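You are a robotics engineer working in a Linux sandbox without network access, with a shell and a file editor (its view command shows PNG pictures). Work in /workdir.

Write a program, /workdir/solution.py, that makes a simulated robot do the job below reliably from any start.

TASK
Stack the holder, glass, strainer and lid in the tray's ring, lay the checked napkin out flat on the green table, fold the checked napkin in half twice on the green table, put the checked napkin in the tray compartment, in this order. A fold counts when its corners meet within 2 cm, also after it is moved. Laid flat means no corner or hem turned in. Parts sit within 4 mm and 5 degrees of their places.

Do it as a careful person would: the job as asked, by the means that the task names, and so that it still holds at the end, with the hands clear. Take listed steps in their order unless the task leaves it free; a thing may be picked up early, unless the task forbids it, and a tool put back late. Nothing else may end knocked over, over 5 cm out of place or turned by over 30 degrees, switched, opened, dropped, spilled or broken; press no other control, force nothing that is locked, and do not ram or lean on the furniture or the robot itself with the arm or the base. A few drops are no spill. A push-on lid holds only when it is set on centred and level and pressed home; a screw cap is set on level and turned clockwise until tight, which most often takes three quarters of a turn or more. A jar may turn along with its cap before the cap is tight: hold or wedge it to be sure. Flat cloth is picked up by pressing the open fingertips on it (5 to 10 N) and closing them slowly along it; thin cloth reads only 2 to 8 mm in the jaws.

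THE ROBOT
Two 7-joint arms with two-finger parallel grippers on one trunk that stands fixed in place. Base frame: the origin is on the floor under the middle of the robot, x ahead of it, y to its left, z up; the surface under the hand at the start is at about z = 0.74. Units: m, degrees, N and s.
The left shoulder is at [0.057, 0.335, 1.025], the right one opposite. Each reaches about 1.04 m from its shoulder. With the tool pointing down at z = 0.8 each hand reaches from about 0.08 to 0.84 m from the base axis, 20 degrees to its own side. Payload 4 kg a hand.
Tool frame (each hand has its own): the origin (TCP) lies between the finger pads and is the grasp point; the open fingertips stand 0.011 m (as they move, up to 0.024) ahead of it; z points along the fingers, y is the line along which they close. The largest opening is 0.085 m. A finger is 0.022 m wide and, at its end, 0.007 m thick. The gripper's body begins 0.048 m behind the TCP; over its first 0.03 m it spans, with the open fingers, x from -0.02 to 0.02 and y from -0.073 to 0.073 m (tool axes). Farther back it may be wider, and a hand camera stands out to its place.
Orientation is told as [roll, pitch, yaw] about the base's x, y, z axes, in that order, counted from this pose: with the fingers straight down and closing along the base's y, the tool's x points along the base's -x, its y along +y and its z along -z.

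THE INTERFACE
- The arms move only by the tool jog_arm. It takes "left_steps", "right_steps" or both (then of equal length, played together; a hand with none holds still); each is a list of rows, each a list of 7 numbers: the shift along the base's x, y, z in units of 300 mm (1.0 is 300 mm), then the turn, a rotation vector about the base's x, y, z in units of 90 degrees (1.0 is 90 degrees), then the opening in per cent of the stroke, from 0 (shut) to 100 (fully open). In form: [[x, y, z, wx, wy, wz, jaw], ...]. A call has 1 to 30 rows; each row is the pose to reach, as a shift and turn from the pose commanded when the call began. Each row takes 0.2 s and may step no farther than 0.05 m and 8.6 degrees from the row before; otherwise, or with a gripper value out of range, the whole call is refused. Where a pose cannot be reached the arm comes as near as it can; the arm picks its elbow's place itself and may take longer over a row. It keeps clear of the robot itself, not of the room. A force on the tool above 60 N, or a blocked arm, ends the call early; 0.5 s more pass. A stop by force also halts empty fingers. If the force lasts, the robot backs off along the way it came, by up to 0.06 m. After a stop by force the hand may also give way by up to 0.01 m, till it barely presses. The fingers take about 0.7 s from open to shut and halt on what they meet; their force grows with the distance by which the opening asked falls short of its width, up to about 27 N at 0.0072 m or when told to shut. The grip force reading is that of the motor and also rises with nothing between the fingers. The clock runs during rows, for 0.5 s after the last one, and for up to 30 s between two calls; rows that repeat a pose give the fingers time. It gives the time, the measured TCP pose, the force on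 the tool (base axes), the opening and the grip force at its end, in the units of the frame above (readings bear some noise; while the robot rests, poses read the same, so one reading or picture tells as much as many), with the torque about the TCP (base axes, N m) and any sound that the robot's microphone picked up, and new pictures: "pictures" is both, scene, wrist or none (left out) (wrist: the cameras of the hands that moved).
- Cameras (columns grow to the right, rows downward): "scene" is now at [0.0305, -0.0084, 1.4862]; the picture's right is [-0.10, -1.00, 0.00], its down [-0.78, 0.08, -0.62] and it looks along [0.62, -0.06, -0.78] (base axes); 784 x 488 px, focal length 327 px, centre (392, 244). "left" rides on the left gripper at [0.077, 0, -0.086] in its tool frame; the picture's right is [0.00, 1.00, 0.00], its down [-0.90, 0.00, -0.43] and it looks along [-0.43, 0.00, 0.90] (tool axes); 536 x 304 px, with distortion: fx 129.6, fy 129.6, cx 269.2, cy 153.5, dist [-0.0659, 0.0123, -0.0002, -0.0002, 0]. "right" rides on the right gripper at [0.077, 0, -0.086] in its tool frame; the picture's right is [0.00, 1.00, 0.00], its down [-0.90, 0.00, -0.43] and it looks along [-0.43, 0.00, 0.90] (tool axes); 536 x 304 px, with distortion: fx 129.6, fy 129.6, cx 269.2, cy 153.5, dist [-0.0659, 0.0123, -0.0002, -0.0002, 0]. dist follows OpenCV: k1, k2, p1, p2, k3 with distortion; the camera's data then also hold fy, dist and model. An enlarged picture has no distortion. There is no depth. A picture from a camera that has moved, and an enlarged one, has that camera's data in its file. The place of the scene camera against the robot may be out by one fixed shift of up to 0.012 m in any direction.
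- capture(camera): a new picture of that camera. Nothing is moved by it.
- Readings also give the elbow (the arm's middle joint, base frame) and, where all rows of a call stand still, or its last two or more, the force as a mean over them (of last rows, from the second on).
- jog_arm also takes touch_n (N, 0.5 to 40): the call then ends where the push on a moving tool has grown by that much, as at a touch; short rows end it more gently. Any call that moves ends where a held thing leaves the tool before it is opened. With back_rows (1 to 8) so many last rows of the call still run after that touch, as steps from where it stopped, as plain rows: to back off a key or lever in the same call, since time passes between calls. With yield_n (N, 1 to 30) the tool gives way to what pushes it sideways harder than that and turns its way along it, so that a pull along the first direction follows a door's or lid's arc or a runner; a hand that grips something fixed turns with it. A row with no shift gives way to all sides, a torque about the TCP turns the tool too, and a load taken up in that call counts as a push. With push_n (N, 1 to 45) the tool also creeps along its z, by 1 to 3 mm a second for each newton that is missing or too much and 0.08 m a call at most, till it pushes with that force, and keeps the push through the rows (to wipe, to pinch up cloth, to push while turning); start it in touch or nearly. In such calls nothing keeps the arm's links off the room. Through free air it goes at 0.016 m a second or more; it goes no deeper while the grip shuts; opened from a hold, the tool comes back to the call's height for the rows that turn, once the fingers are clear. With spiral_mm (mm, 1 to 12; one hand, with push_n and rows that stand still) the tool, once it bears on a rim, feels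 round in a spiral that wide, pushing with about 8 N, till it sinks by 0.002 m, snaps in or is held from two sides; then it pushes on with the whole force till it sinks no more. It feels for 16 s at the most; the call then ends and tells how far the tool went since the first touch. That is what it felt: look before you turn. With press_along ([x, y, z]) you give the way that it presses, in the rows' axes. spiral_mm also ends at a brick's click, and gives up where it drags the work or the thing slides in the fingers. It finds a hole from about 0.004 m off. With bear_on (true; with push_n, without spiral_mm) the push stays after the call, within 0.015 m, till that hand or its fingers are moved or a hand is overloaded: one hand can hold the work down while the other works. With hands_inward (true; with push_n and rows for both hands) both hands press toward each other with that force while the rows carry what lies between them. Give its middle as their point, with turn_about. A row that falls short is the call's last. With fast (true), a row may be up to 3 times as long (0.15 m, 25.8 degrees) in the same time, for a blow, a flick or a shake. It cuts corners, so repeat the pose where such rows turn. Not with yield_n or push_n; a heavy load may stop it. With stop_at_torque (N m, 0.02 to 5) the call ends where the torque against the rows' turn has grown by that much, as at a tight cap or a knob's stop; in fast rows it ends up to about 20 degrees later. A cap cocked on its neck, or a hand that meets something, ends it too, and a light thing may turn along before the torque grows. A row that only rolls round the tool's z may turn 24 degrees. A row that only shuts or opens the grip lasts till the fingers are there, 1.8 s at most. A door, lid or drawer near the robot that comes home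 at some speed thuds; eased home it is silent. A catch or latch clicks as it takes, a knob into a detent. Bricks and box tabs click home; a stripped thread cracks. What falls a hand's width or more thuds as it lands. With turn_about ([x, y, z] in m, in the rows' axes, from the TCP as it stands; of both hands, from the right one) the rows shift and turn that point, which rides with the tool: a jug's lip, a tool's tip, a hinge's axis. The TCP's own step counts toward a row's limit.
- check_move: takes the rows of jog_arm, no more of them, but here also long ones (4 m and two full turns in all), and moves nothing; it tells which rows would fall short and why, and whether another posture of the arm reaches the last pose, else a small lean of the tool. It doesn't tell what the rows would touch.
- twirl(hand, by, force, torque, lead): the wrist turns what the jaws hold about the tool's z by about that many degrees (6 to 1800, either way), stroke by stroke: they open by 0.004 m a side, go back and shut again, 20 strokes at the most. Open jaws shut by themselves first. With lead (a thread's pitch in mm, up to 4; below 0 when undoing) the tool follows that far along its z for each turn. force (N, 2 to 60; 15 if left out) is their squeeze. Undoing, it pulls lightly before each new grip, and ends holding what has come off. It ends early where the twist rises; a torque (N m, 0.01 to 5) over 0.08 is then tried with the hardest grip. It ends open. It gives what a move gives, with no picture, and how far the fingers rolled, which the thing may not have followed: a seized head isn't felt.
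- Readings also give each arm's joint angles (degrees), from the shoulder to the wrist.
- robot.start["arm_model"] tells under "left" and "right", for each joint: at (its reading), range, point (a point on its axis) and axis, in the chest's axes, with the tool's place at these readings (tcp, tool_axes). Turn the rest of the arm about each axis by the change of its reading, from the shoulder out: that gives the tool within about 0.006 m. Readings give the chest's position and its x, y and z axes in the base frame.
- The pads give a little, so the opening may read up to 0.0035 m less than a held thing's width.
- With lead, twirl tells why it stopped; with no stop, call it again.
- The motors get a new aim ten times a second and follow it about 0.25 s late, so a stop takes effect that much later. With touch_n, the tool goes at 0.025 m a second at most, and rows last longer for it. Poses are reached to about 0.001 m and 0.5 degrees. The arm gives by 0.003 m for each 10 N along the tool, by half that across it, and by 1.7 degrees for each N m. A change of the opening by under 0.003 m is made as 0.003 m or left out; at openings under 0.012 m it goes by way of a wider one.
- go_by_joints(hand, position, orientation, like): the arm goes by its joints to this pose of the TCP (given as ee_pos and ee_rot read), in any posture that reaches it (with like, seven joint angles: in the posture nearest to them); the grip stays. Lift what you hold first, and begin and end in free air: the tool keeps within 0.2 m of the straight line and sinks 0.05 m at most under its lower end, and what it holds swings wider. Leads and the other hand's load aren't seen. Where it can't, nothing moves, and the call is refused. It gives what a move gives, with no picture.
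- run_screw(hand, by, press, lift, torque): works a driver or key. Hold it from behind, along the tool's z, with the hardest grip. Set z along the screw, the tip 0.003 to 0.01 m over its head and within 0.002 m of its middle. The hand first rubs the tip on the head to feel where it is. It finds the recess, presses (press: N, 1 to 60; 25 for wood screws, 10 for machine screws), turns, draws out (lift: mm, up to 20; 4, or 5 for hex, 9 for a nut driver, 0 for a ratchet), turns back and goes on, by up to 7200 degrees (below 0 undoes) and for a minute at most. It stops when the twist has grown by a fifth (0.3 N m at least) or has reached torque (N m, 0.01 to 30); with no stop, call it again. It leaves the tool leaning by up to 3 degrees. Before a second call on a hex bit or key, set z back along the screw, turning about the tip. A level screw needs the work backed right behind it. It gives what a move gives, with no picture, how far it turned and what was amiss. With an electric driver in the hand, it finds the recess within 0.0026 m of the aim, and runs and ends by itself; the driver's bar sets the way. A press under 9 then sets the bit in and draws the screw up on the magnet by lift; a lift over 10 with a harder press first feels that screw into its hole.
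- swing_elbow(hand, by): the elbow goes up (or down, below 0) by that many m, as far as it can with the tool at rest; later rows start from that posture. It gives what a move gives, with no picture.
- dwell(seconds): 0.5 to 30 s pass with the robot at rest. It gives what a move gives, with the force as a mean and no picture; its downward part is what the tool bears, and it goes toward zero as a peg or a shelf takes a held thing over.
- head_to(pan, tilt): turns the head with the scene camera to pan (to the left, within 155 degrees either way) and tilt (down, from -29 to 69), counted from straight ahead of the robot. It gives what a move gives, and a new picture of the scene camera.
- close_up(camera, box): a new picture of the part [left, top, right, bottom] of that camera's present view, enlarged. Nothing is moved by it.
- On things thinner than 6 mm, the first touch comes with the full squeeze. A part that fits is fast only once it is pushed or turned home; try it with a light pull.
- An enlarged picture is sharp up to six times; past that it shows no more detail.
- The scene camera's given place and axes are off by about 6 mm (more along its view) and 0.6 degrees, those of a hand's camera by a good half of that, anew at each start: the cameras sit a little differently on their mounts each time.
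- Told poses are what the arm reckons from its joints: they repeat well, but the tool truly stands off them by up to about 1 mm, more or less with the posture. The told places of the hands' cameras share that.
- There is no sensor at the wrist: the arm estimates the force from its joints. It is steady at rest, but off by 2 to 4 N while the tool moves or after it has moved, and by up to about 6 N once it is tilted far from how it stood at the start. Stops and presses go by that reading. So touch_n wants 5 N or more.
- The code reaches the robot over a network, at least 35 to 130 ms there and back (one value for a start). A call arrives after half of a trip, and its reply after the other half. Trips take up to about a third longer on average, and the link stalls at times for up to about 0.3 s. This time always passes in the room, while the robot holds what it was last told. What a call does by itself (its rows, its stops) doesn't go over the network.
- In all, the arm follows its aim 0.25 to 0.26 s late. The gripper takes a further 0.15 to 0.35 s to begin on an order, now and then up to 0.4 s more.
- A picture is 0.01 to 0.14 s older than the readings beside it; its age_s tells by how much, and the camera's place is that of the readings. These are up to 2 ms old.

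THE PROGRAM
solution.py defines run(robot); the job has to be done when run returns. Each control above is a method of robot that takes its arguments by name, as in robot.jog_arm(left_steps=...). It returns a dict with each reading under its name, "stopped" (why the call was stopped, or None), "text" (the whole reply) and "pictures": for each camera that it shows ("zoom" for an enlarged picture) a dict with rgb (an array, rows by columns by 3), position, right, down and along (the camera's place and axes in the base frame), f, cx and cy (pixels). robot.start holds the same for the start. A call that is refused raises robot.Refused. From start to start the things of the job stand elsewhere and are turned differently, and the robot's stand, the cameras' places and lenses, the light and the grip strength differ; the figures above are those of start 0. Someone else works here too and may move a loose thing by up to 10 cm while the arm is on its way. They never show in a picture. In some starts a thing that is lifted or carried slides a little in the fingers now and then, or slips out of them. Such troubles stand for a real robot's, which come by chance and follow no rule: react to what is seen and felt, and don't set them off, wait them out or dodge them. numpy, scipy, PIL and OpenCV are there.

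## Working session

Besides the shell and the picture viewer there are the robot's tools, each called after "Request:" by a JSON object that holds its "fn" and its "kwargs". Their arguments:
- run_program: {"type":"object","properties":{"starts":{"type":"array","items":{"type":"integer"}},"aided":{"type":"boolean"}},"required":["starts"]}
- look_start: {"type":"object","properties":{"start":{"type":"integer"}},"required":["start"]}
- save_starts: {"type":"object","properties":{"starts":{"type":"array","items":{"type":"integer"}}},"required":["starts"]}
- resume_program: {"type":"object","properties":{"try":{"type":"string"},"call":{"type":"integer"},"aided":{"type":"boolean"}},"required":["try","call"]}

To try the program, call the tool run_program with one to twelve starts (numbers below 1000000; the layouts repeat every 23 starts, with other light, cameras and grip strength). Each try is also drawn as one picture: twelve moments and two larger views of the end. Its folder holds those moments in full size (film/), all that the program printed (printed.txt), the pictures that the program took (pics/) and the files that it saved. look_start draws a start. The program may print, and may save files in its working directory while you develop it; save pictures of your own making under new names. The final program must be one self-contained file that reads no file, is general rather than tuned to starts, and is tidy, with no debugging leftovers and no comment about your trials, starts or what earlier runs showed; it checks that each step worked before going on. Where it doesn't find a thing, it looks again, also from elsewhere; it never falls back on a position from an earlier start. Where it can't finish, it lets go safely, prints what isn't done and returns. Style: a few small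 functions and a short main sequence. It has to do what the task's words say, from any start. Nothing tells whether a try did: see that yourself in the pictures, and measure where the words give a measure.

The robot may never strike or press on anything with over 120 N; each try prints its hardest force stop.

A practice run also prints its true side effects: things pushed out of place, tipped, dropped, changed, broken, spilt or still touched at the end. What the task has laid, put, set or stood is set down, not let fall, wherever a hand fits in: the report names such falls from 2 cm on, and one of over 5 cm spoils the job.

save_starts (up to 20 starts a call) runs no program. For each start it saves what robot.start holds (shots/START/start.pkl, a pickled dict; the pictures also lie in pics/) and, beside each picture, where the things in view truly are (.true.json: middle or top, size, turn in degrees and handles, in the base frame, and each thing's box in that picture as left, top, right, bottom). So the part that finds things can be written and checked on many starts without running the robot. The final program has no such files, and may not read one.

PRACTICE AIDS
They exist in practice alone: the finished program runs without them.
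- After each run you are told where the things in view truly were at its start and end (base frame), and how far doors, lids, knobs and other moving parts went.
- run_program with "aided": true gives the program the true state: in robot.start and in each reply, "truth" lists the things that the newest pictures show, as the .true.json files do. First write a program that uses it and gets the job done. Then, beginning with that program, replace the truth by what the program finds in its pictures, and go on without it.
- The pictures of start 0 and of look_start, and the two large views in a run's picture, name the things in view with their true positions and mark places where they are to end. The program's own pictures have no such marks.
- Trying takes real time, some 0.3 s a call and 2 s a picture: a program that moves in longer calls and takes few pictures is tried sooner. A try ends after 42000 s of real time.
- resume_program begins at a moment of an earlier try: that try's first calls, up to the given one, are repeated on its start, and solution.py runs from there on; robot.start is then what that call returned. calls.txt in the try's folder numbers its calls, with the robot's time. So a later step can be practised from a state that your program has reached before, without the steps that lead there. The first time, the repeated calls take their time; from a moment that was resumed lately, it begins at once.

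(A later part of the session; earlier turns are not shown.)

View /tmp/m.png

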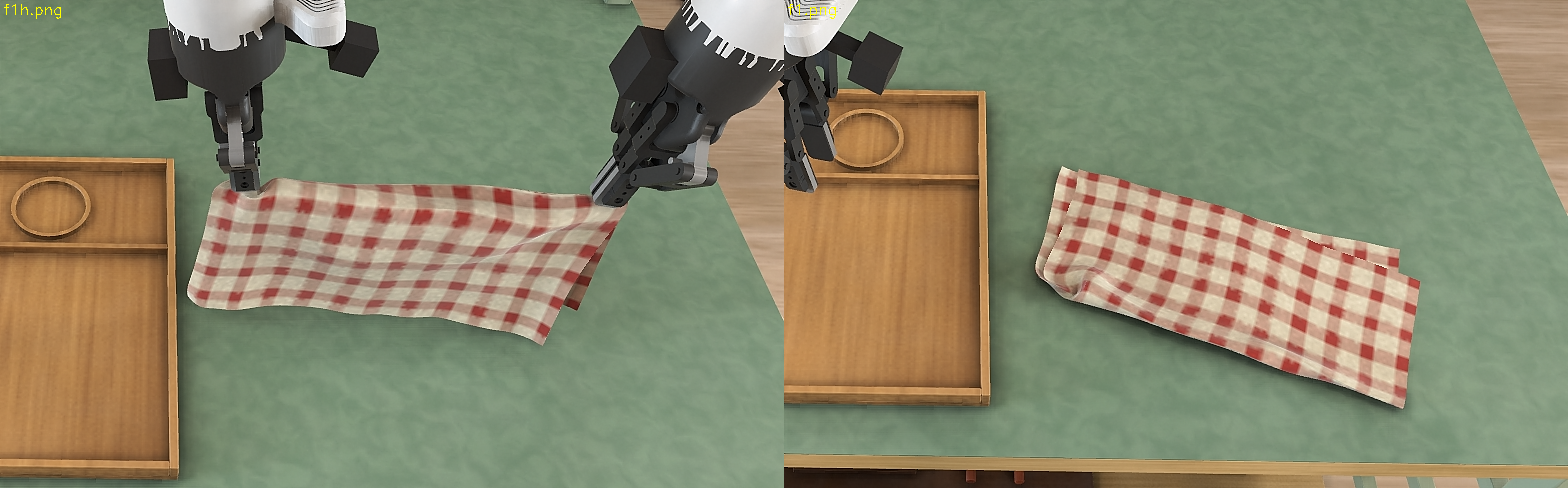

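```bash
cd /workdir; ls; ls dev runs; cat dev/lib.py
```

```text
dev
pics
runs
shots
solution.py
start0
dev:
e1.py
e10.py
e11.py
e2.py
e3.py
e4.py
e5.py
e6.py
e7.py
e8.py
e9.py
lib.py
mk.sh
mont.py
mont2.py

runs:
002_start1
004_start0
005_start3
006_start3
006_start5
007_start3
008_start3
009_start3
010_start3
011_start3
012_start3
013_start3
014_start3
015_start3
import numpy as np, cv2, time, pickle
from scipy.spatial.transform import Rotation as Rot, Slerp
DOWN=np.diag([-1.,1.,-1.])
SH={'left':np.array([0.057,0.335,1.025]),'right':np.array([0.057,-0.335,1.025])}
def unit(v):
    v=np.asarray(v,float); return v/np.linalg.norm(v)
def ori(yaw,pitch=0,roll=0):
    """pitch>0: fingers lean toward the camera side"""
    return Rot.from_euler('z',yaw,degrees=True).as_matrix()@DOWN@Rot.from_euler('YX',[pitch,roll],degrees=True).as_matrix()
class Bot:
    def __init__(s,robot):
        s.tm=[]; s.r=robot; s.last=robot.start; s.jaw={h:min(100,robot.start[h+'_gripper_width']/0.085*100) for h in SH}
    def note(s,r):
        if 'left_ee_pos' in r: s.last=r
        return r
    def pose(s,h):
        return np.array(s.last[h+'_ee_pos']), Rot.from_euler('xyz',s.last[h+'_ee_rot'],degrees=True).as_matrix()@DOWN
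    def go(s,paths,step=0.045,turn=8.,**kw):
        """paths: hand -> list of (p,R,jaw) ; None keeps"""
        tr={}; cur={h:(*s.pose(h),s.jaw[h]) for h in paths}
        for h in paths: tr[h]=[]
        for k in range(len(next(iter(paths.values())))):
            nx={}
            for h in paths:
                w=list(paths[h][k])+[None]*3
                nx[h]=tuple(cur[h][i] if w[i] is None else (np.array(w[i],float) if i<2 else w[i]) for i in range(3))
            n=max(max(np.linalg.norm(nx[h][0]-cur[h][0])/step,np.degrees(Rot.from_matrix(nx[h][1]@cur[h][1].T).magnitude())/turn) for h in paths)
            n=max(1,int(np.ceil(n-1e-6)))
            for h in paths:
                rv=Rot.from_matrix(nx[h][1]@cur[h][1].T).as_rotvec()
                for i in range(1,n+1):
                    t=i/n
                    tr[h].append((cur[h][0]+t*(nx[h][0]-cur[h][0]),Rot.from_rotvec(rv*t).as_matrix()@cur[h][1],cur[h][2]+t*(nx[h][2]-cur[h][2])))
            cur=nx
        N=len(next(iter(tr.values()))); i=0
        while i<N:
            base={h:s.pose(h) for h in tr}
            j=i
            while j<min(N,i+30) and all(Rot.from_matrix(tr[h][j][1]@base[h][1].T).magnitude()<3.0 for h in tr): j+=1
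            a={h+'_steps':[[*map(float,(p-base[h][0])/0.3),*map(float,Rot.from_matrix(R@base[h][1].T).as_rotvec()/(np.pi/2)),float(np.clip(g,0,100))] for p,R,g in tr[h][i:j]] for h in tr}
            t0=time.time(); ts=s.last["time_s"]; r=s.note(s.r.jog_arm(**a,**kw)); s.tm.append((j-i,round(r["time_s"]-ts,1),round(time.time()-t0,1)))
            for h in tr: s.jaw[h]=tr[h][j-1][2]
            for l in r['text'].split('\n'):
                if 'reach' in l or 'sound' in l: print('   !',l[:200])
            i=j
            if r['stopped']: print('   stopped:',r['stopped'][:90]); break
        return r
    def mv(s,h,p=None,R=None,jaw=None,**kw): return s.go({h:[(p,R,jaw)]},**kw)
    def show(s,h,tag=''):
        l=s.last; print(f"{tag} t={l['time_s']} {h} p={l[h+'_ee_pos']} r={l[h+'_ee_rot']} F={l[h+'_force']} w={l[h+'_gripper_width']} g={l[h+'_gripper_force']} q={l[h+'_joint angles']}")
    def zoom(s,P,half=0.25,name=None):
        c=s.r.start['pictures'].get('scene') if not hasattr(s,'cam') else s.cam
        if c is None: c=s.cam=s.r.capture(camera='scene')['pictures']['scene']
        d=np.array(P)-c['position']; z=d@c['along']; u=c['cx']+c['f']*d@c['right']/z; v=c['cy']+c['f']*d@c['down']/z; h=half*c['f']/z
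        r=s.r.close_up(camera='scene',box=[int(max(0,u-h*1.3)),int(max(0,v-h*.81)),int(min(784,u+h*1.3)),int(min(488,v+h*.81))])
        if name: cv2.imwrite(name+'.png',r['pictures']['zoom']['rgb'][:,:,::-1])
        return r
def truth(r): return {t['name']:t for t in r.get('truth',[])}
def nap(b,P,name=None,half=0.25):
    r=b.zoom(P,half,name); t=truth(r).get('checked napkin')
    if t is None: print(name,'no napkin'); return None
    c=np.array(t['own_corners'])
    print(name,'corners',c.tolist(),'sides',np.round(np.linalg.norm(c-np.roll(c,-1,0),axis=1),3).tolist(),{k:v for k,v in t.items() if k not in('name','corners','own_corners','box')})
    return c

LAY={0: [0.632, -0.328], 1: [0.562, -0.107], 2: [0.634, -0.294], 3: [0.639, -0.208], 4: [0.623, -0.239], 5: [0.629, -0.196], 6: [0.642, -0.208], 7: [0.581, -0.125], 8: [0.64, -0.091], 9: [0.666, -0.23], 10: [0.713, -0.197], 11: [0.706, -0.291], 12: [0.677, -0.258], 13: [0.675, -0.157], 14: [0.684, -0.291], 15: [0.603, -0.328], 16: [0.626, -0.146], 17: [0.685, -0.264], 18: [0.634, -0.264], 19: [0.518, -0.161], 20: [0.615, -0.303], 21: [0.604, -0.194], 22: [0.597, -0.297]}
def layout(robot):
    c=truth(robot.start)['checked napkin']['centre'][:2]
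    return min(LAY,key=lambda s:np.hypot(LAY[s][0]-c[0],LAY[s][1]-c[1]))
def tip(jaw):
    w=jaw/100*0.085
    return 0.011+0.0135*(1-(w/0.085)**2.2)
def lean(h,p,yaw):
    """tool with given yaw, leaned away from the shoulder just enough to reach"""
    d=(np.array(p)-SH[h])*[1,1,0]; r=np.linalg.norm(d); a=np.arcsin(np.clip((r-0.68)/0.333,0,0.8))
    return Rot.from_rotvec(np.cross(unit(d),[0,0,1])*a).as_matrix()@ori(yaw)
def at(p,R,jaw,z):
    """pose that puts the fingertips' lowest edge at height z over point p"""
    q=np.array([p[0],p[1],z])-R[:,2]*tip(jaw); q[2]+=abs(R[2,0])*0.011+abs(R[2,1])*(0.007+jaw/100*0.0425)
    return (q,R,jaw)
def Ry(a): return Rot.from_euler('y',a,degrees=True).as_matrix()
def Rx(a): return Rot.from_euler('x',a,degrees=True).as_matrix()
def Rz(a): return Rot.from_euler('z',a,degrees=True).as_matrix()
def wrist(b,h,name):
    r=b.r.close_up(camera=h,box=[200,130,340,230]); cv2.imwrite(name+'.png',r['pictures']['zoom']['rgb'][:,:,::-1])
def pinch(b,jobs,jaw=45,f=7,n=6):
    """jobs: hand->(p,R)"""
    b.go({h:[at(p,R,jaw,0.80),at(p,R,jaw,0.744)] for h,(p,R) in jobs.items()})
    b.go({h:[(None,None,None)]*3+[(None,None,j) for j in np.linspace(jaw,0,n+1)[1:]]+[(None,None,0)]*3 for h in jobs},push_n=f,press_along=[0,0,-1])
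    for h in jobs: b.show(h,'pinched')
def tipat(p,R,jaw=0): return (np.array(p)-R[:,2]*tip(0),R,jaw)
def pinch2(b,jobs,jaw=42,f=7,n=6):
    """jobs: hand->(p,R,inward); inner finger stays put"""
    b.go({h:[at(p,R,jaw,0.79),at(p,R,jaw,0.743)] for h,(p,R,d) in jobs.items()})
    w=jaw/100*0.085
    b.go({h:[(None,None,None)]*2+[(b.pose(h)[0]+d*w/2*t,None,jaw*(1-t)) for t in np.linspace(0,1,n+1)[1:]]+[(None,None,0)]*3 for h,(p,R,d) in jobs.items()},push_n=f,press_along=[0,0,-1])
    for h in jobs: b.show(h,'pinched')
def pinch3(b,jobs,jaw=42,f=7,n=6):
    b.go({h:[at(p,R,jaw,0.79),at(p,R,jaw,0.743)] for h,(p,R) in jobs.items()})
    b.go({h:[(None,None,None)]*2+[(None,None,jaw*(1-t)) for t in np.linspace(0,1,n+1)[1:]]+[(None,None,0)]*3 for h in jobs},push_n=f,press_along=[0,0,-1])
    for h in jobs: b.show(h,'pinched')
def pinch3(b,jobs,jaw=42,f=7,n=6,hi=0.79):
    b.go({h:[at(p,R,jaw,hi),at(p,R,jaw,0.744)] for h,(p,R) in jobs.items()})
    b.go({h:[(None,None,None)]*2+[(b.pose(h)[0]+R[:,0]*[1,1,0]*0.0006*(i%2),None,jaw*(1-t)) for i,t in enumerate(list(np.linspace(0,1,n+1)[1:])+[1,1,1],1)] for h,(p,R) in jobs.items()},push_n=f,press_along=[0,0,-1])
    for h in jobs: b.show(h,'pinched')
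def pinch4(b,jobs,jaw=80,f=18,n=12):
    b.go({h:[at(p,R,jaw,0.78),at(p,R,jaw,0.745)] for h,(p,R) in jobs.items()})
    b.go({h:[(None,None,None)]*2+[(b.pose(h)[0]+R[:,0]*[1,1,0]*0.0006*(i%2),None,jaw*(1-t)) for i,t in enumerate(list(np.linspace(0,1,n+1)[1:])+[1,1,1,1,1],1)] for h,(p,R) in jobs.items()},push_n=f,press_along=[0,0,-1])
    for h in jobs: b.show(h,'pinched')
def letgo(b,d,jaw=30):
    d=np.array(d,float)
    b.go({h:[(b.pose(h)[0]+d*0.001*i,None,j) for i,j in enumerate([jaw/2,jaw,jaw,jaw],1)]+[(b.pose(h)[0]+d*0.03+[0,0,0.04],),(b.pose(h)[0]+[0,0.2 if h=='left' else -0.2,0.15],)] for h in SH})
def pinch5(b,jobs,f=8,n=8):
    # jobs: h->(p,R,jaw,shift)
    b.go({h:[at(p,R,jaw,0.77),at(p,R,jaw,0.744)] for h,(p,R,jaw,s) in jobs.items()})
    b.go({h:[(None,None,None)]*2+[(b.pose(h)[0]+np.array(s)*t+R[:,0]*[1,1,0]*0.0015*(i%2),None,jaw*(1-t)) for i,t in enumerate(list(np.linspace(0,1,n+1)[1:])+[1,1,1,1],1)] for h,(p,R,jaw,s) in jobs.items()},push_n=f,press_along=[0,0,-1])
    for h in jobs: b.show(h,'pinched')
def rays(c,uv):
    uv=np.asarray(uv,float); return c['along']+((uv[...,:1]-c['cx'])*c['right']+(uv[...,1:]-c['cy'])*c['down'])/c['f']
def onplane(c,uv,z):
    d=rays(c,uv); return c['position']+d*((z-c['position'][2])/d[...,2:])
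def project(c,P):
    d=np.asarray(P)-c['position']; z=d@c['along']; return np.stack([c['cx']+c['f']*(d@c['right'])/z,c['cy']+c['f']*(d@c['down'])/z],-1)
def outline(b,C,name=None):
    r=b.zoom(C,0.27,name); c=r['pictures']['zoom']; T=truth(r)['checked napkin']; tc=np.array(T['own_corners'])
    print(name,'corners',tc.tolist(),'sides',np.round(np.linalg.norm(tc-np.roll(tc,-1,0),axis=1),3).tolist(),'diag',np.round(np.linalg.norm(tc[:2]-tc[2:],axis=1),3),T['top_z'],T['lies_open'])
    im=cv2.GaussianBlur(c['rgb'].astype(np.float32),(0,0),0.8)+4; a=np.log(im[...,0]/im[...,1]); a-=np.percentile(a,25)
    m=cv2.morphologyEx((a>0.17).astype(np.uint8),cv2.MORPH_OPEN,np.ones((3,3)))
    u=project(c,T['centre'])
    cs=[k for k in cv2.findContours(m,cv2.RETR_EXTERNAL,cv2.CHAIN_APPROX_NONE)[0] if cv2.pointPolygonTest(k,(float(u[0]),float(u[1])),False)>0]
    return onplane(c,cs[0][:,0],0.741)+b.off,tc
def quad(o):
    box=cv2.boxPoints(cv2.minAreaRect(o[:,:2].astype(np.float32))); m=box.mean(0); Q=[]
    for p in box:
        d=unit(unit(p-box[np.argsort(np.linalg.norm(box-p,axis=1))[1]])+unit(p-box[np.argsort(np.linalg.norm(box-p,axis=1))[2]]))
        Q.append(o[np.argmax(o[:,:2]@d)])
    return np.array(Q)
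def across(o,M,u):
    """outline points where line M+t*u crosses it (low, high)"""
    n=np.array([-u[1],u[0],0]); s=o[np.abs((o-M)@n)<0.015]; t=(s-M)@u
    return M+u*np.median(t[t<0]), M+u*np.median(t[t>0])
def head(v): return np.degrees(np.arctan2(v[1],v[0]))
def dirv(a): return np.array([np.cos(np.radians(a)),np.sin(np.radians(a)),0])
def reach(h,p,R):
    """lean R about the tip p toward feasibility"""
    for a in range(0,50):
        d=unit((p-SH[h])*[1,1,0]); Q=Rot.from_rotvec(np.cross(d,[0,0,1])*np.radians(a)).as_matrix()@R
        if np.linalg.norm(p-Q[:,2]*0.334-SH[h])<0.70: break
    return Q
def edgeat(p,R,jaw,z):
    """lowest fingertip edge over p"""
    s=-np.sign(R[2,0]) if abs(R[2,0])>0.03 else 0
    return (np.array([p[0],p[1],z])-R[:,2]*tip(jaw)-s*R[:,0]*0.011,R,jaw)
def pinch6(b,jobs,f=8,n=7):
    # jobs: h->(p,R,jaw,shift)
    b.go({h:[edgeat(p,R,jaw,0.775),edgeat(p,R,jaw,0.744)] for h,(p,R,jaw,s) in jobs.items()})
    def drift(R,jaw,t): return R[:,2]*[1,1,0]*(tip(jaw)-tip(jaw*(1-t)))
    b.go({h:[(None,None,None)]*2+[(b.pose(h)[0]+np.array(s)*t+drift(R,jaw,t)+R[:,0]*[1,1,0]*0.0015*(i%2-.5),None,jaw*(1-t)) for i,t in enumerate(list(np.linspace(0,1,n+1)[1:])+[1,1],1)] for h,(p,R,jaw,s) in jobs.items()},push_n=f,press_along=[0,0,-1])
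    for k in range(3):
        w=[b.last[h+'_gripper_width'] for h in jobs]
        b.note(b.r.dwell(seconds=0.5))
        if all(abs(b.last[h+'_gripper_width']-x)<0.0003 for h,x in zip(jobs,w)): break
    for h in jobs: b.show(h,'pinched')
def carry(b,ref,pts,step=0.035):
    """ref: h->(tip,R); pts: (mid xy, z, u heading)"""
    M=(ref['left'][0]+ref['right'][0])/2; a0=head(ref['right'][0]-ref['left'][0]); P={}
    for h,(p,R) in ref.items():
        P[h]=[]
        for m,z,a in pts:
            q=np.array([m[0],m[1],0.74+z])+Rz(a-a0)@(p-M)*[1,1,0]; P[h].append(tipat(q,reach(h,q,Rz(a-a0)@R)))
    b.go(P,step=step)
def held(b): return {h:(b.pose(h)[0]+b.pose(h)[1][:,2]*tip(0),b.pose(h)[1]) for h in SH}
def hanglay(b,end,a,tag,jaw=30,z0=0.0):
    ref=held(b); M=(ref['left'][0]+ref['right'][0])/2; a0=head(ref['right'][0]-ref['left'][0]); n=dirv(a+90)
    carry(b,ref,[(M,0.03,a0),(M,0.175,a0)])
    nap(b,M+[0,0,.08],tag+'h'); b.show('left'); b.show('right')
    carry(b,ref,[(end+n*0.19,0.175+z0,a),(end+n*0.155,0.14+z0,a),(end+n*0.08,0.08+z0,a),(end,0.012+z0,a)])
    b.show('left'); b.show('right')
    letgo(b,-n,jaw)
```

```bash
cd /workdir; cat dev/e2.py; echo ------; cat dev/e5.py; echo ------; cat dev/e11.py; cat dev/mk.sh
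```

```text
def pressdrag(b,jobs,jaw=0,f=6):
    """jobs: hand->(from,to)"""
    R={h:lean(h,max(j,key=lambda p:np.linalg.norm(p[:2]-SH[h][:2])),-180+np.degrees(np.arctan2(*(j[0]-SH[h])[1::-1]))) for h,j in jobs.items()}
    b.go({h:[at(j[0],R[h],jaw,0.80),at(j[0],R[h],jaw,0.745)] for h,j in jobs.items()})
    b.go({h:[(None,None,None)]*4 for h in jobs},push_n=f,press_along=[0,0,-1])
    for h in jobs: b.show(h,'pressed')
    b.go({h:[(b.pose(h)[0]+(j[1]-j[0])*[1,1,0],)] for h,j in jobs.items()},step=0.015,push_n=f,press_along=[0,0,-1])
    for h in jobs: b.show(h,'dragged')
    b.go({h:[(b.pose(h)[0]+[0,0,0.06],)] for h in jobs})
def inset(c,i,d=0.02):
    return c[i]+d*(unit(c[(i+1)%4]-c[i])+unit(c[i-1]-c[i]))
def run(robot):
    b=Bot(robot); t0=time.time(); L=layout(robot)
    T=truth(robot.start); c=np.array(T['checked napkin']['own_corners']); C=c.mean(0)
    xn=T['green table']['top'][0]-0.34+0.04; yl=T['tea tray']['centre'][1]-0.118-0.04
    t=np.array([[xn,yl,.74],[xn,yl-.3,.74],[xn+.3,yl-.3,.74],[xn+.3,yl,.74]]); C=t.mean(0); print(t)
    b.go({'left':[([0.45,0.2,0.95],ori(-100),0),([0.45,0.1,0.95],ori(-210),0)],'right':[([0.45,-0.25,0.95],ori(-80),0),([0.42,-0.3,0.95],ori(-160),0)]})
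    if L==3:
        pressdrag(b,{'left':(inset(c,0),inset(t,0)),'right':(inset(c,1),inset(t,1))})
    else:
        pressdrag(b,{'right':(inset(c,1),inset(t,1))})
        c=nap(b,C,'a0')
        pressdrag(b,{'left':(inset(c,0),inset(t,0))})
    c=nap(b,C,'a')
    pressdrag(b,{'left':(inset(c,3),inset(t,3)),'right':(inset(c,2),inset(t,2))})
    b.go({'left':[([0.45,0.2,0.95],ori(-210))],'right':[([0.4,-0.55,0.95],ori(-180))]})
    c=nap(b,C,'b')
    print('real',time.time()-t0,b.tm)
------
def run(robot):
    b=Bot(robot); t0=time.time()
    c=np.array([[0.417, -0.037, 0.741], [0.401, -0.35, 0.741], [0.713, -0.36, 0.741], [0.72, -0.048, 0.741]]); C=c.mean(0)
    ml=(c[0]+c[3])/2; mr=(c[1]+c[2])/2; u=unit(mr-ml); n=np.array([-u[1],u[0],0])
    a=np.degrees(np.arctan2(n[1],n[0]))
    RL=ori(-270+a,10); RR=ori(-270+a,0)
    P={'left':ml+u*0.014,'right':mr-u*0.014}; R={'left':RL,'right':RR}
    b.go({'left':[([0.55,0.05,0.87],RL,42)],'right':[([0.5,-0.4,0.87],RR,42)]})
    pinch3(b,{h:(P[h],R[h]) for h in P})
    wrist(b,'left','l0'); wrist(b,'right','r0')
    def path(pts): return {h:[tipat(P[h]+n*x+[0,-0.02,z],R[h]) for x,z in pts] for h in P}
    b.go(path([(0,0.03),(0,0.18)]),step=0.03)
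    nap(b,C,'a'); wrist(b,'left','l1'); wrist(b,'right','r1'); b.show('left'); b.show('right')
    b.go(path([(0.06,0.17),(0.02,0.14),(-0.14,0.012)]),step=0.03)
    nap(b,C,'b'); wrist(b,'left','l2'); wrist(b,'right','r2')
    b.go({h:[(None,None,15),(None,None,30),(None,None,30),(None,None,30),(b.pose(h)[0]+[-0.02,0,0.04],),(b.pose(h)[0]+[0,0.2 if h=='left' else -0.15,0.15],)] for h in SH})
    nap(b,C,'c')
    print('real',time.time()-t0,b.tm)
------
def run(robot):
    b=Bot(robot); t0=time.time(); b.off=0
    C=np.array([0.56,-0.2,0.74])
    o,tc=outline(b,C,'flat'); Q=quad(o); Q=np.array([Q[np.argmin(np.linalg.norm(Q-t,axis=1))] for t in tc]); b.off=(tc-Q).mean(0)*[1,1,0]; print('off',b.off,tc-Q); o=o+b.off; c=Q+b.off
    ml=(c[0]+c[3])/2; mr=(c[1]+c[2])/2; u=unit((mr-ml)*[1,1,0]); n=dirv(head(u)+90); a=head(n)
    L,R=across(o,(ml+mr)/2+n*0.008,u)
    RL=ori(-270+a,10); RR=ori(-270+a,-10)
    b.go({'left':[([0.55,0.0,0.85],RL,42)],'right':[([0.5,-0.38,0.85],RR,42)]})
    pinch6(b,{'left':(L+u*0.006,RL,42,[0,0,0]),'right':(R-u*0.006,RR,42,[0,0,0])})
    hanglay(b,np.array([0.375+0.04+0.06,-0.023-0.04-0.15,0.74]),-110,'f1')
    outline(b,C,'f1')
    print('real',time.time()-t0,b.tm,b.off.tolist())
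#!/bin/sh
cd /workdir/dev; cat lib.py "$@" > ../solution.py
```

```bash
cd /workdir; ls runs/015_start3 runs/009_start3 runs/013_start3; cat runs/015_start3/printed.txt; cat runs/009_start3/printed.txt; cat runs/013_start3/printed.txt
```

```text
runs/009_start3:
a.png
b.png
c.png
calls.txt
film
film.png
l0.png
l1.png
l2.png
pics
printed.txt
r0.png
r1.png
r2.png
solution.py

runs/013_start3:
a.png
calls.txt
film
film.png
l0.png
l1.png
pics
printed.txt
r0.png
r1.png
solution.py

runs/015_start3:
calls.txt
f1.png
f1h.png
film
film.png
flat.png
pics
printed.txt
solution.py
flat corners [[0.417, -0.037, 0.741], [0.401, -0.35, 0.741], [0.713, -0.36, 0.741], [0.72, -0.048, 0.741]] sides [0.313, 0.312, 0.312, 0.303] diag [0.438 0.439] 0.753 0.96
off [0.0138639 0.0026481 0.       ] [[ 0.01266055  0.00531709  0.        ]
 [ 0.01159664  0.00134335  0.        ]
 [ 0.01494237 -0.0001436   0.        ]
 [ 0.01625604  0.00407554  0.        ]]
pinched t=32.6 left p=[0.5751, -0.0671, 0.7667] r=[-0.3, 10.0, 88.0] F=[0.8, -0.8, 9.0] w=0.0016 g=44.1 q=[28.0, 59.2, -12.2, 65.0, 2.7, 50.8, 56.6]
pinched t=32.6 right p=[0.5685, -0.3447, 0.7676] r=[-0.4, -10.2, 88.2] F=[-0.2, 0.4, 8.9] w=0.004 g=12.8 q=[-0.8, 47.1, 11.7, 93.3, -27.2, 44.5, -62.6]
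f1h corners [[0.571, -0.033, 0.771], [0.54, -0.339, 0.748], [0.555, -0.362, 0.78], [0.582, -0.049, 0.767]] sides [0.308, 0.042, 0.314, 0.02] {'centre': [0.567, -0.2, 0.836], 'top_z': 0.919, 'lies_open': 0.13}
 t=34.4 left p=[0.5741, -0.0662, 0.9351] r=[0.0, 9.9, 88.1] F=[-0.2, -1.3, 0.6] w=0.0016 g=43.5 q=[28.0, 48.8, -13.5, 54.0, 2.1, 72.4, 54.9]
 t=34.4 right p=[0.5648, -0.3453, 0.9337] r=[0.3, -10.2, 88.0] F=[-2.6, -0.2, -1.2] w=0.0016 g=43.5 q=[2.2, 33.1, 16.7, 84.2, -20.7, 67.4, -71.2]
 t=37.7 left p=[0.5229, -0.0825, 0.7753] r=[-0.7, 9.9, 69.4] F=[0.7, -1.4, 3.4] w=0.0016 g=44.2 q=[28.6, 56.7, -17.1, 70.4, 6.4, 50.6, 68.8]
 t=37.7 right p=[0.4277, -0.3438, 0.7766] r=[-0.8, -10.2, 69.4] F=[-1.3, -0.3, 1.9] w=0.0016 g=44.1 q=[-4.0, 34.0, 9.0, 124.9, -39.4, 24.0, -62.8]
f1 corners [[0.66, -0.096, 0.748], [0.573, -0.397, 0.741], [0.539, -0.406, 0.741], [0.662, -0.112, 0.742]] sides [0.313, 0.035, 0.319, 0.017] diag [0.333 0.299] 0.761 0.52
real 222.20021867752075 [(12, 4.4, 18.7), (4, 1.5, 8.0), (11, 3.2, 51.4), (6, 1.8, 28.1), (13, 3.3, 57.1), (12, 3.5, 34.2)] [0.013863898551238388, 0.00264809579023627, 0.0]
pinched t=42.9 left p=[0.5692, -0.0536, 0.7659] r=[-0.1, 10.1, 87.8] F=[0.4, -1.5, 7.0] w=0.002 g=43.7 q=[26.9, 57.9, -12.1, 68.4, 2.1, 49.0, 57.9]
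pinched t=42.9 right p=[0.5583, -0.3414, 0.7656] r=[-0.3, 0.1, 87.6] F=[-1.7, -0.9, 6.0] w=0.002 g=43.6 q=[8.5, 46.0, 15.8, 96.1, -17.5, 40.1, -76.2]
a corners [[0.58, -0.063, 0.777], [0.55, -0.37, 0.772], [0.549, -0.376, 0.774], [0.579, -0.065, 0.777]] sides [0.309, 0.006, 0.312, 0.002] {'centre': [0.562, -0.221, 0.845], 'top_z': 0.931, 'lies_open': 0.11}
 t=45.1 left p=[0.5675, -0.0713, 0.9406] r=[0.4, 9.5, 87.9] F=[0.0, -2.2, 1.6] w=0.002 g=44.2 q=[29.1, 48.6, -12.9, 53.2, 1.7, 73.8, 54.5]
 t=45.1 right p=[0.5554, -0.3613, 0.9406] r=[0.1, 0.2, 88.2] F=[-1.0, -0.7, -1.8] w=0.002 g=43.7 q=[9.3, 31.2, 20.6, 85.8, -11.4, 65.2, -78.4]
b corners [[0.556, -0.056, 0.743], [0.553, -0.373, 0.741], [0.558, -0.379, 0.741], [0.566, -0.061, 0.742]] sides [0.317, 0.008, 0.318, 0.011] {'centre': [0.488, -0.218, 0.743], 'top_z': 0.767, 'lies_open': 0.51}
c corners [[0.556, -0.056, 0.743], [0.554, -0.373, 0.741], [0.559, -0.378, 0.741], [0.567, -0.061, 0.741]] sides [0.317, 0.007, 0.317, 0.012] {'centre': [0.488, -0.218, 0.742], 'top_z': 0.757, 'lies_open': 0.52}
real 337.10768580436707 [(12, 4.3, 11.7), (5, 1.5, 7.9), (11, 14.6, 172.3), (7, 2.2, 30.6), (12, 3.2, 52.9), (11, 3.9, 35.9)]
pinched t=70.3 left p=[0.4185, -0.2194, 0.7666] r=[0.3, 38.6, -179.9] F=[0.9, 0.2, 12.1] w=0.0028 g=19.6 q=[90.0, 62.5, 32.4, 79.4, 16.3, 33.0, -89.4]
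pinched t=70.3 right p=[0.5343, -0.2181, 0.766] r=[0.1, 0.5, 179.8] F=[-1.7, -3.6, 14.4] w=0.0024 g=44.0 q=[12.6, 44.5, -0.9, 98.1, 1.5, 36.9, -14.7]
None corners [[0.545, -0.075, 0.746], [0.558, -0.343, 0.741], [0.565, -0.346, 0.741], [0.564, -0.09, 0.741]] sides [0.268, 0.008, 0.256, 0.025] {'centre': [0.49, -0.216, 0.744], 'top_z': 0.775, 'lies_open': 0.43}
a corners [[0.521, -0.206, 0.743], [0.556, -0.225, 0.766], [0.564, -0.225, 0.766], [0.558, -0.212, 0.764]] sides [0.046, 0.008, 0.014, 0.043] {'centre': [0.485, -0.214, 0.838], 'top_z': 0.92, 'lies_open': 0.07}
 t=72.5 left p=[0.4121, -0.2146, 0.9132] r=[-0.3, 37.5, 179.8] F=[1.0, 0.6, 2.3] w=0.0028 g=19.3 q=[89.5, 47.8, 31.2, 76.3, 16.9, 47.9, -80.0]
 t=72.5 right p=[0.5295, -0.2161, 0.9164] r=[-0.4, -0.5, 179.8] F=[-0.3, -1.0, -2.8] w=0.0024 g=44.0 q=[12.0, 30.8, -1.9, 89.9, 0.6, 59.7, -14.1]
[(16, 6.5, 25.3), (2, 1.8, 18.1), (19, 9.8, 191.2), (6, 2.2, 36.6)]
```

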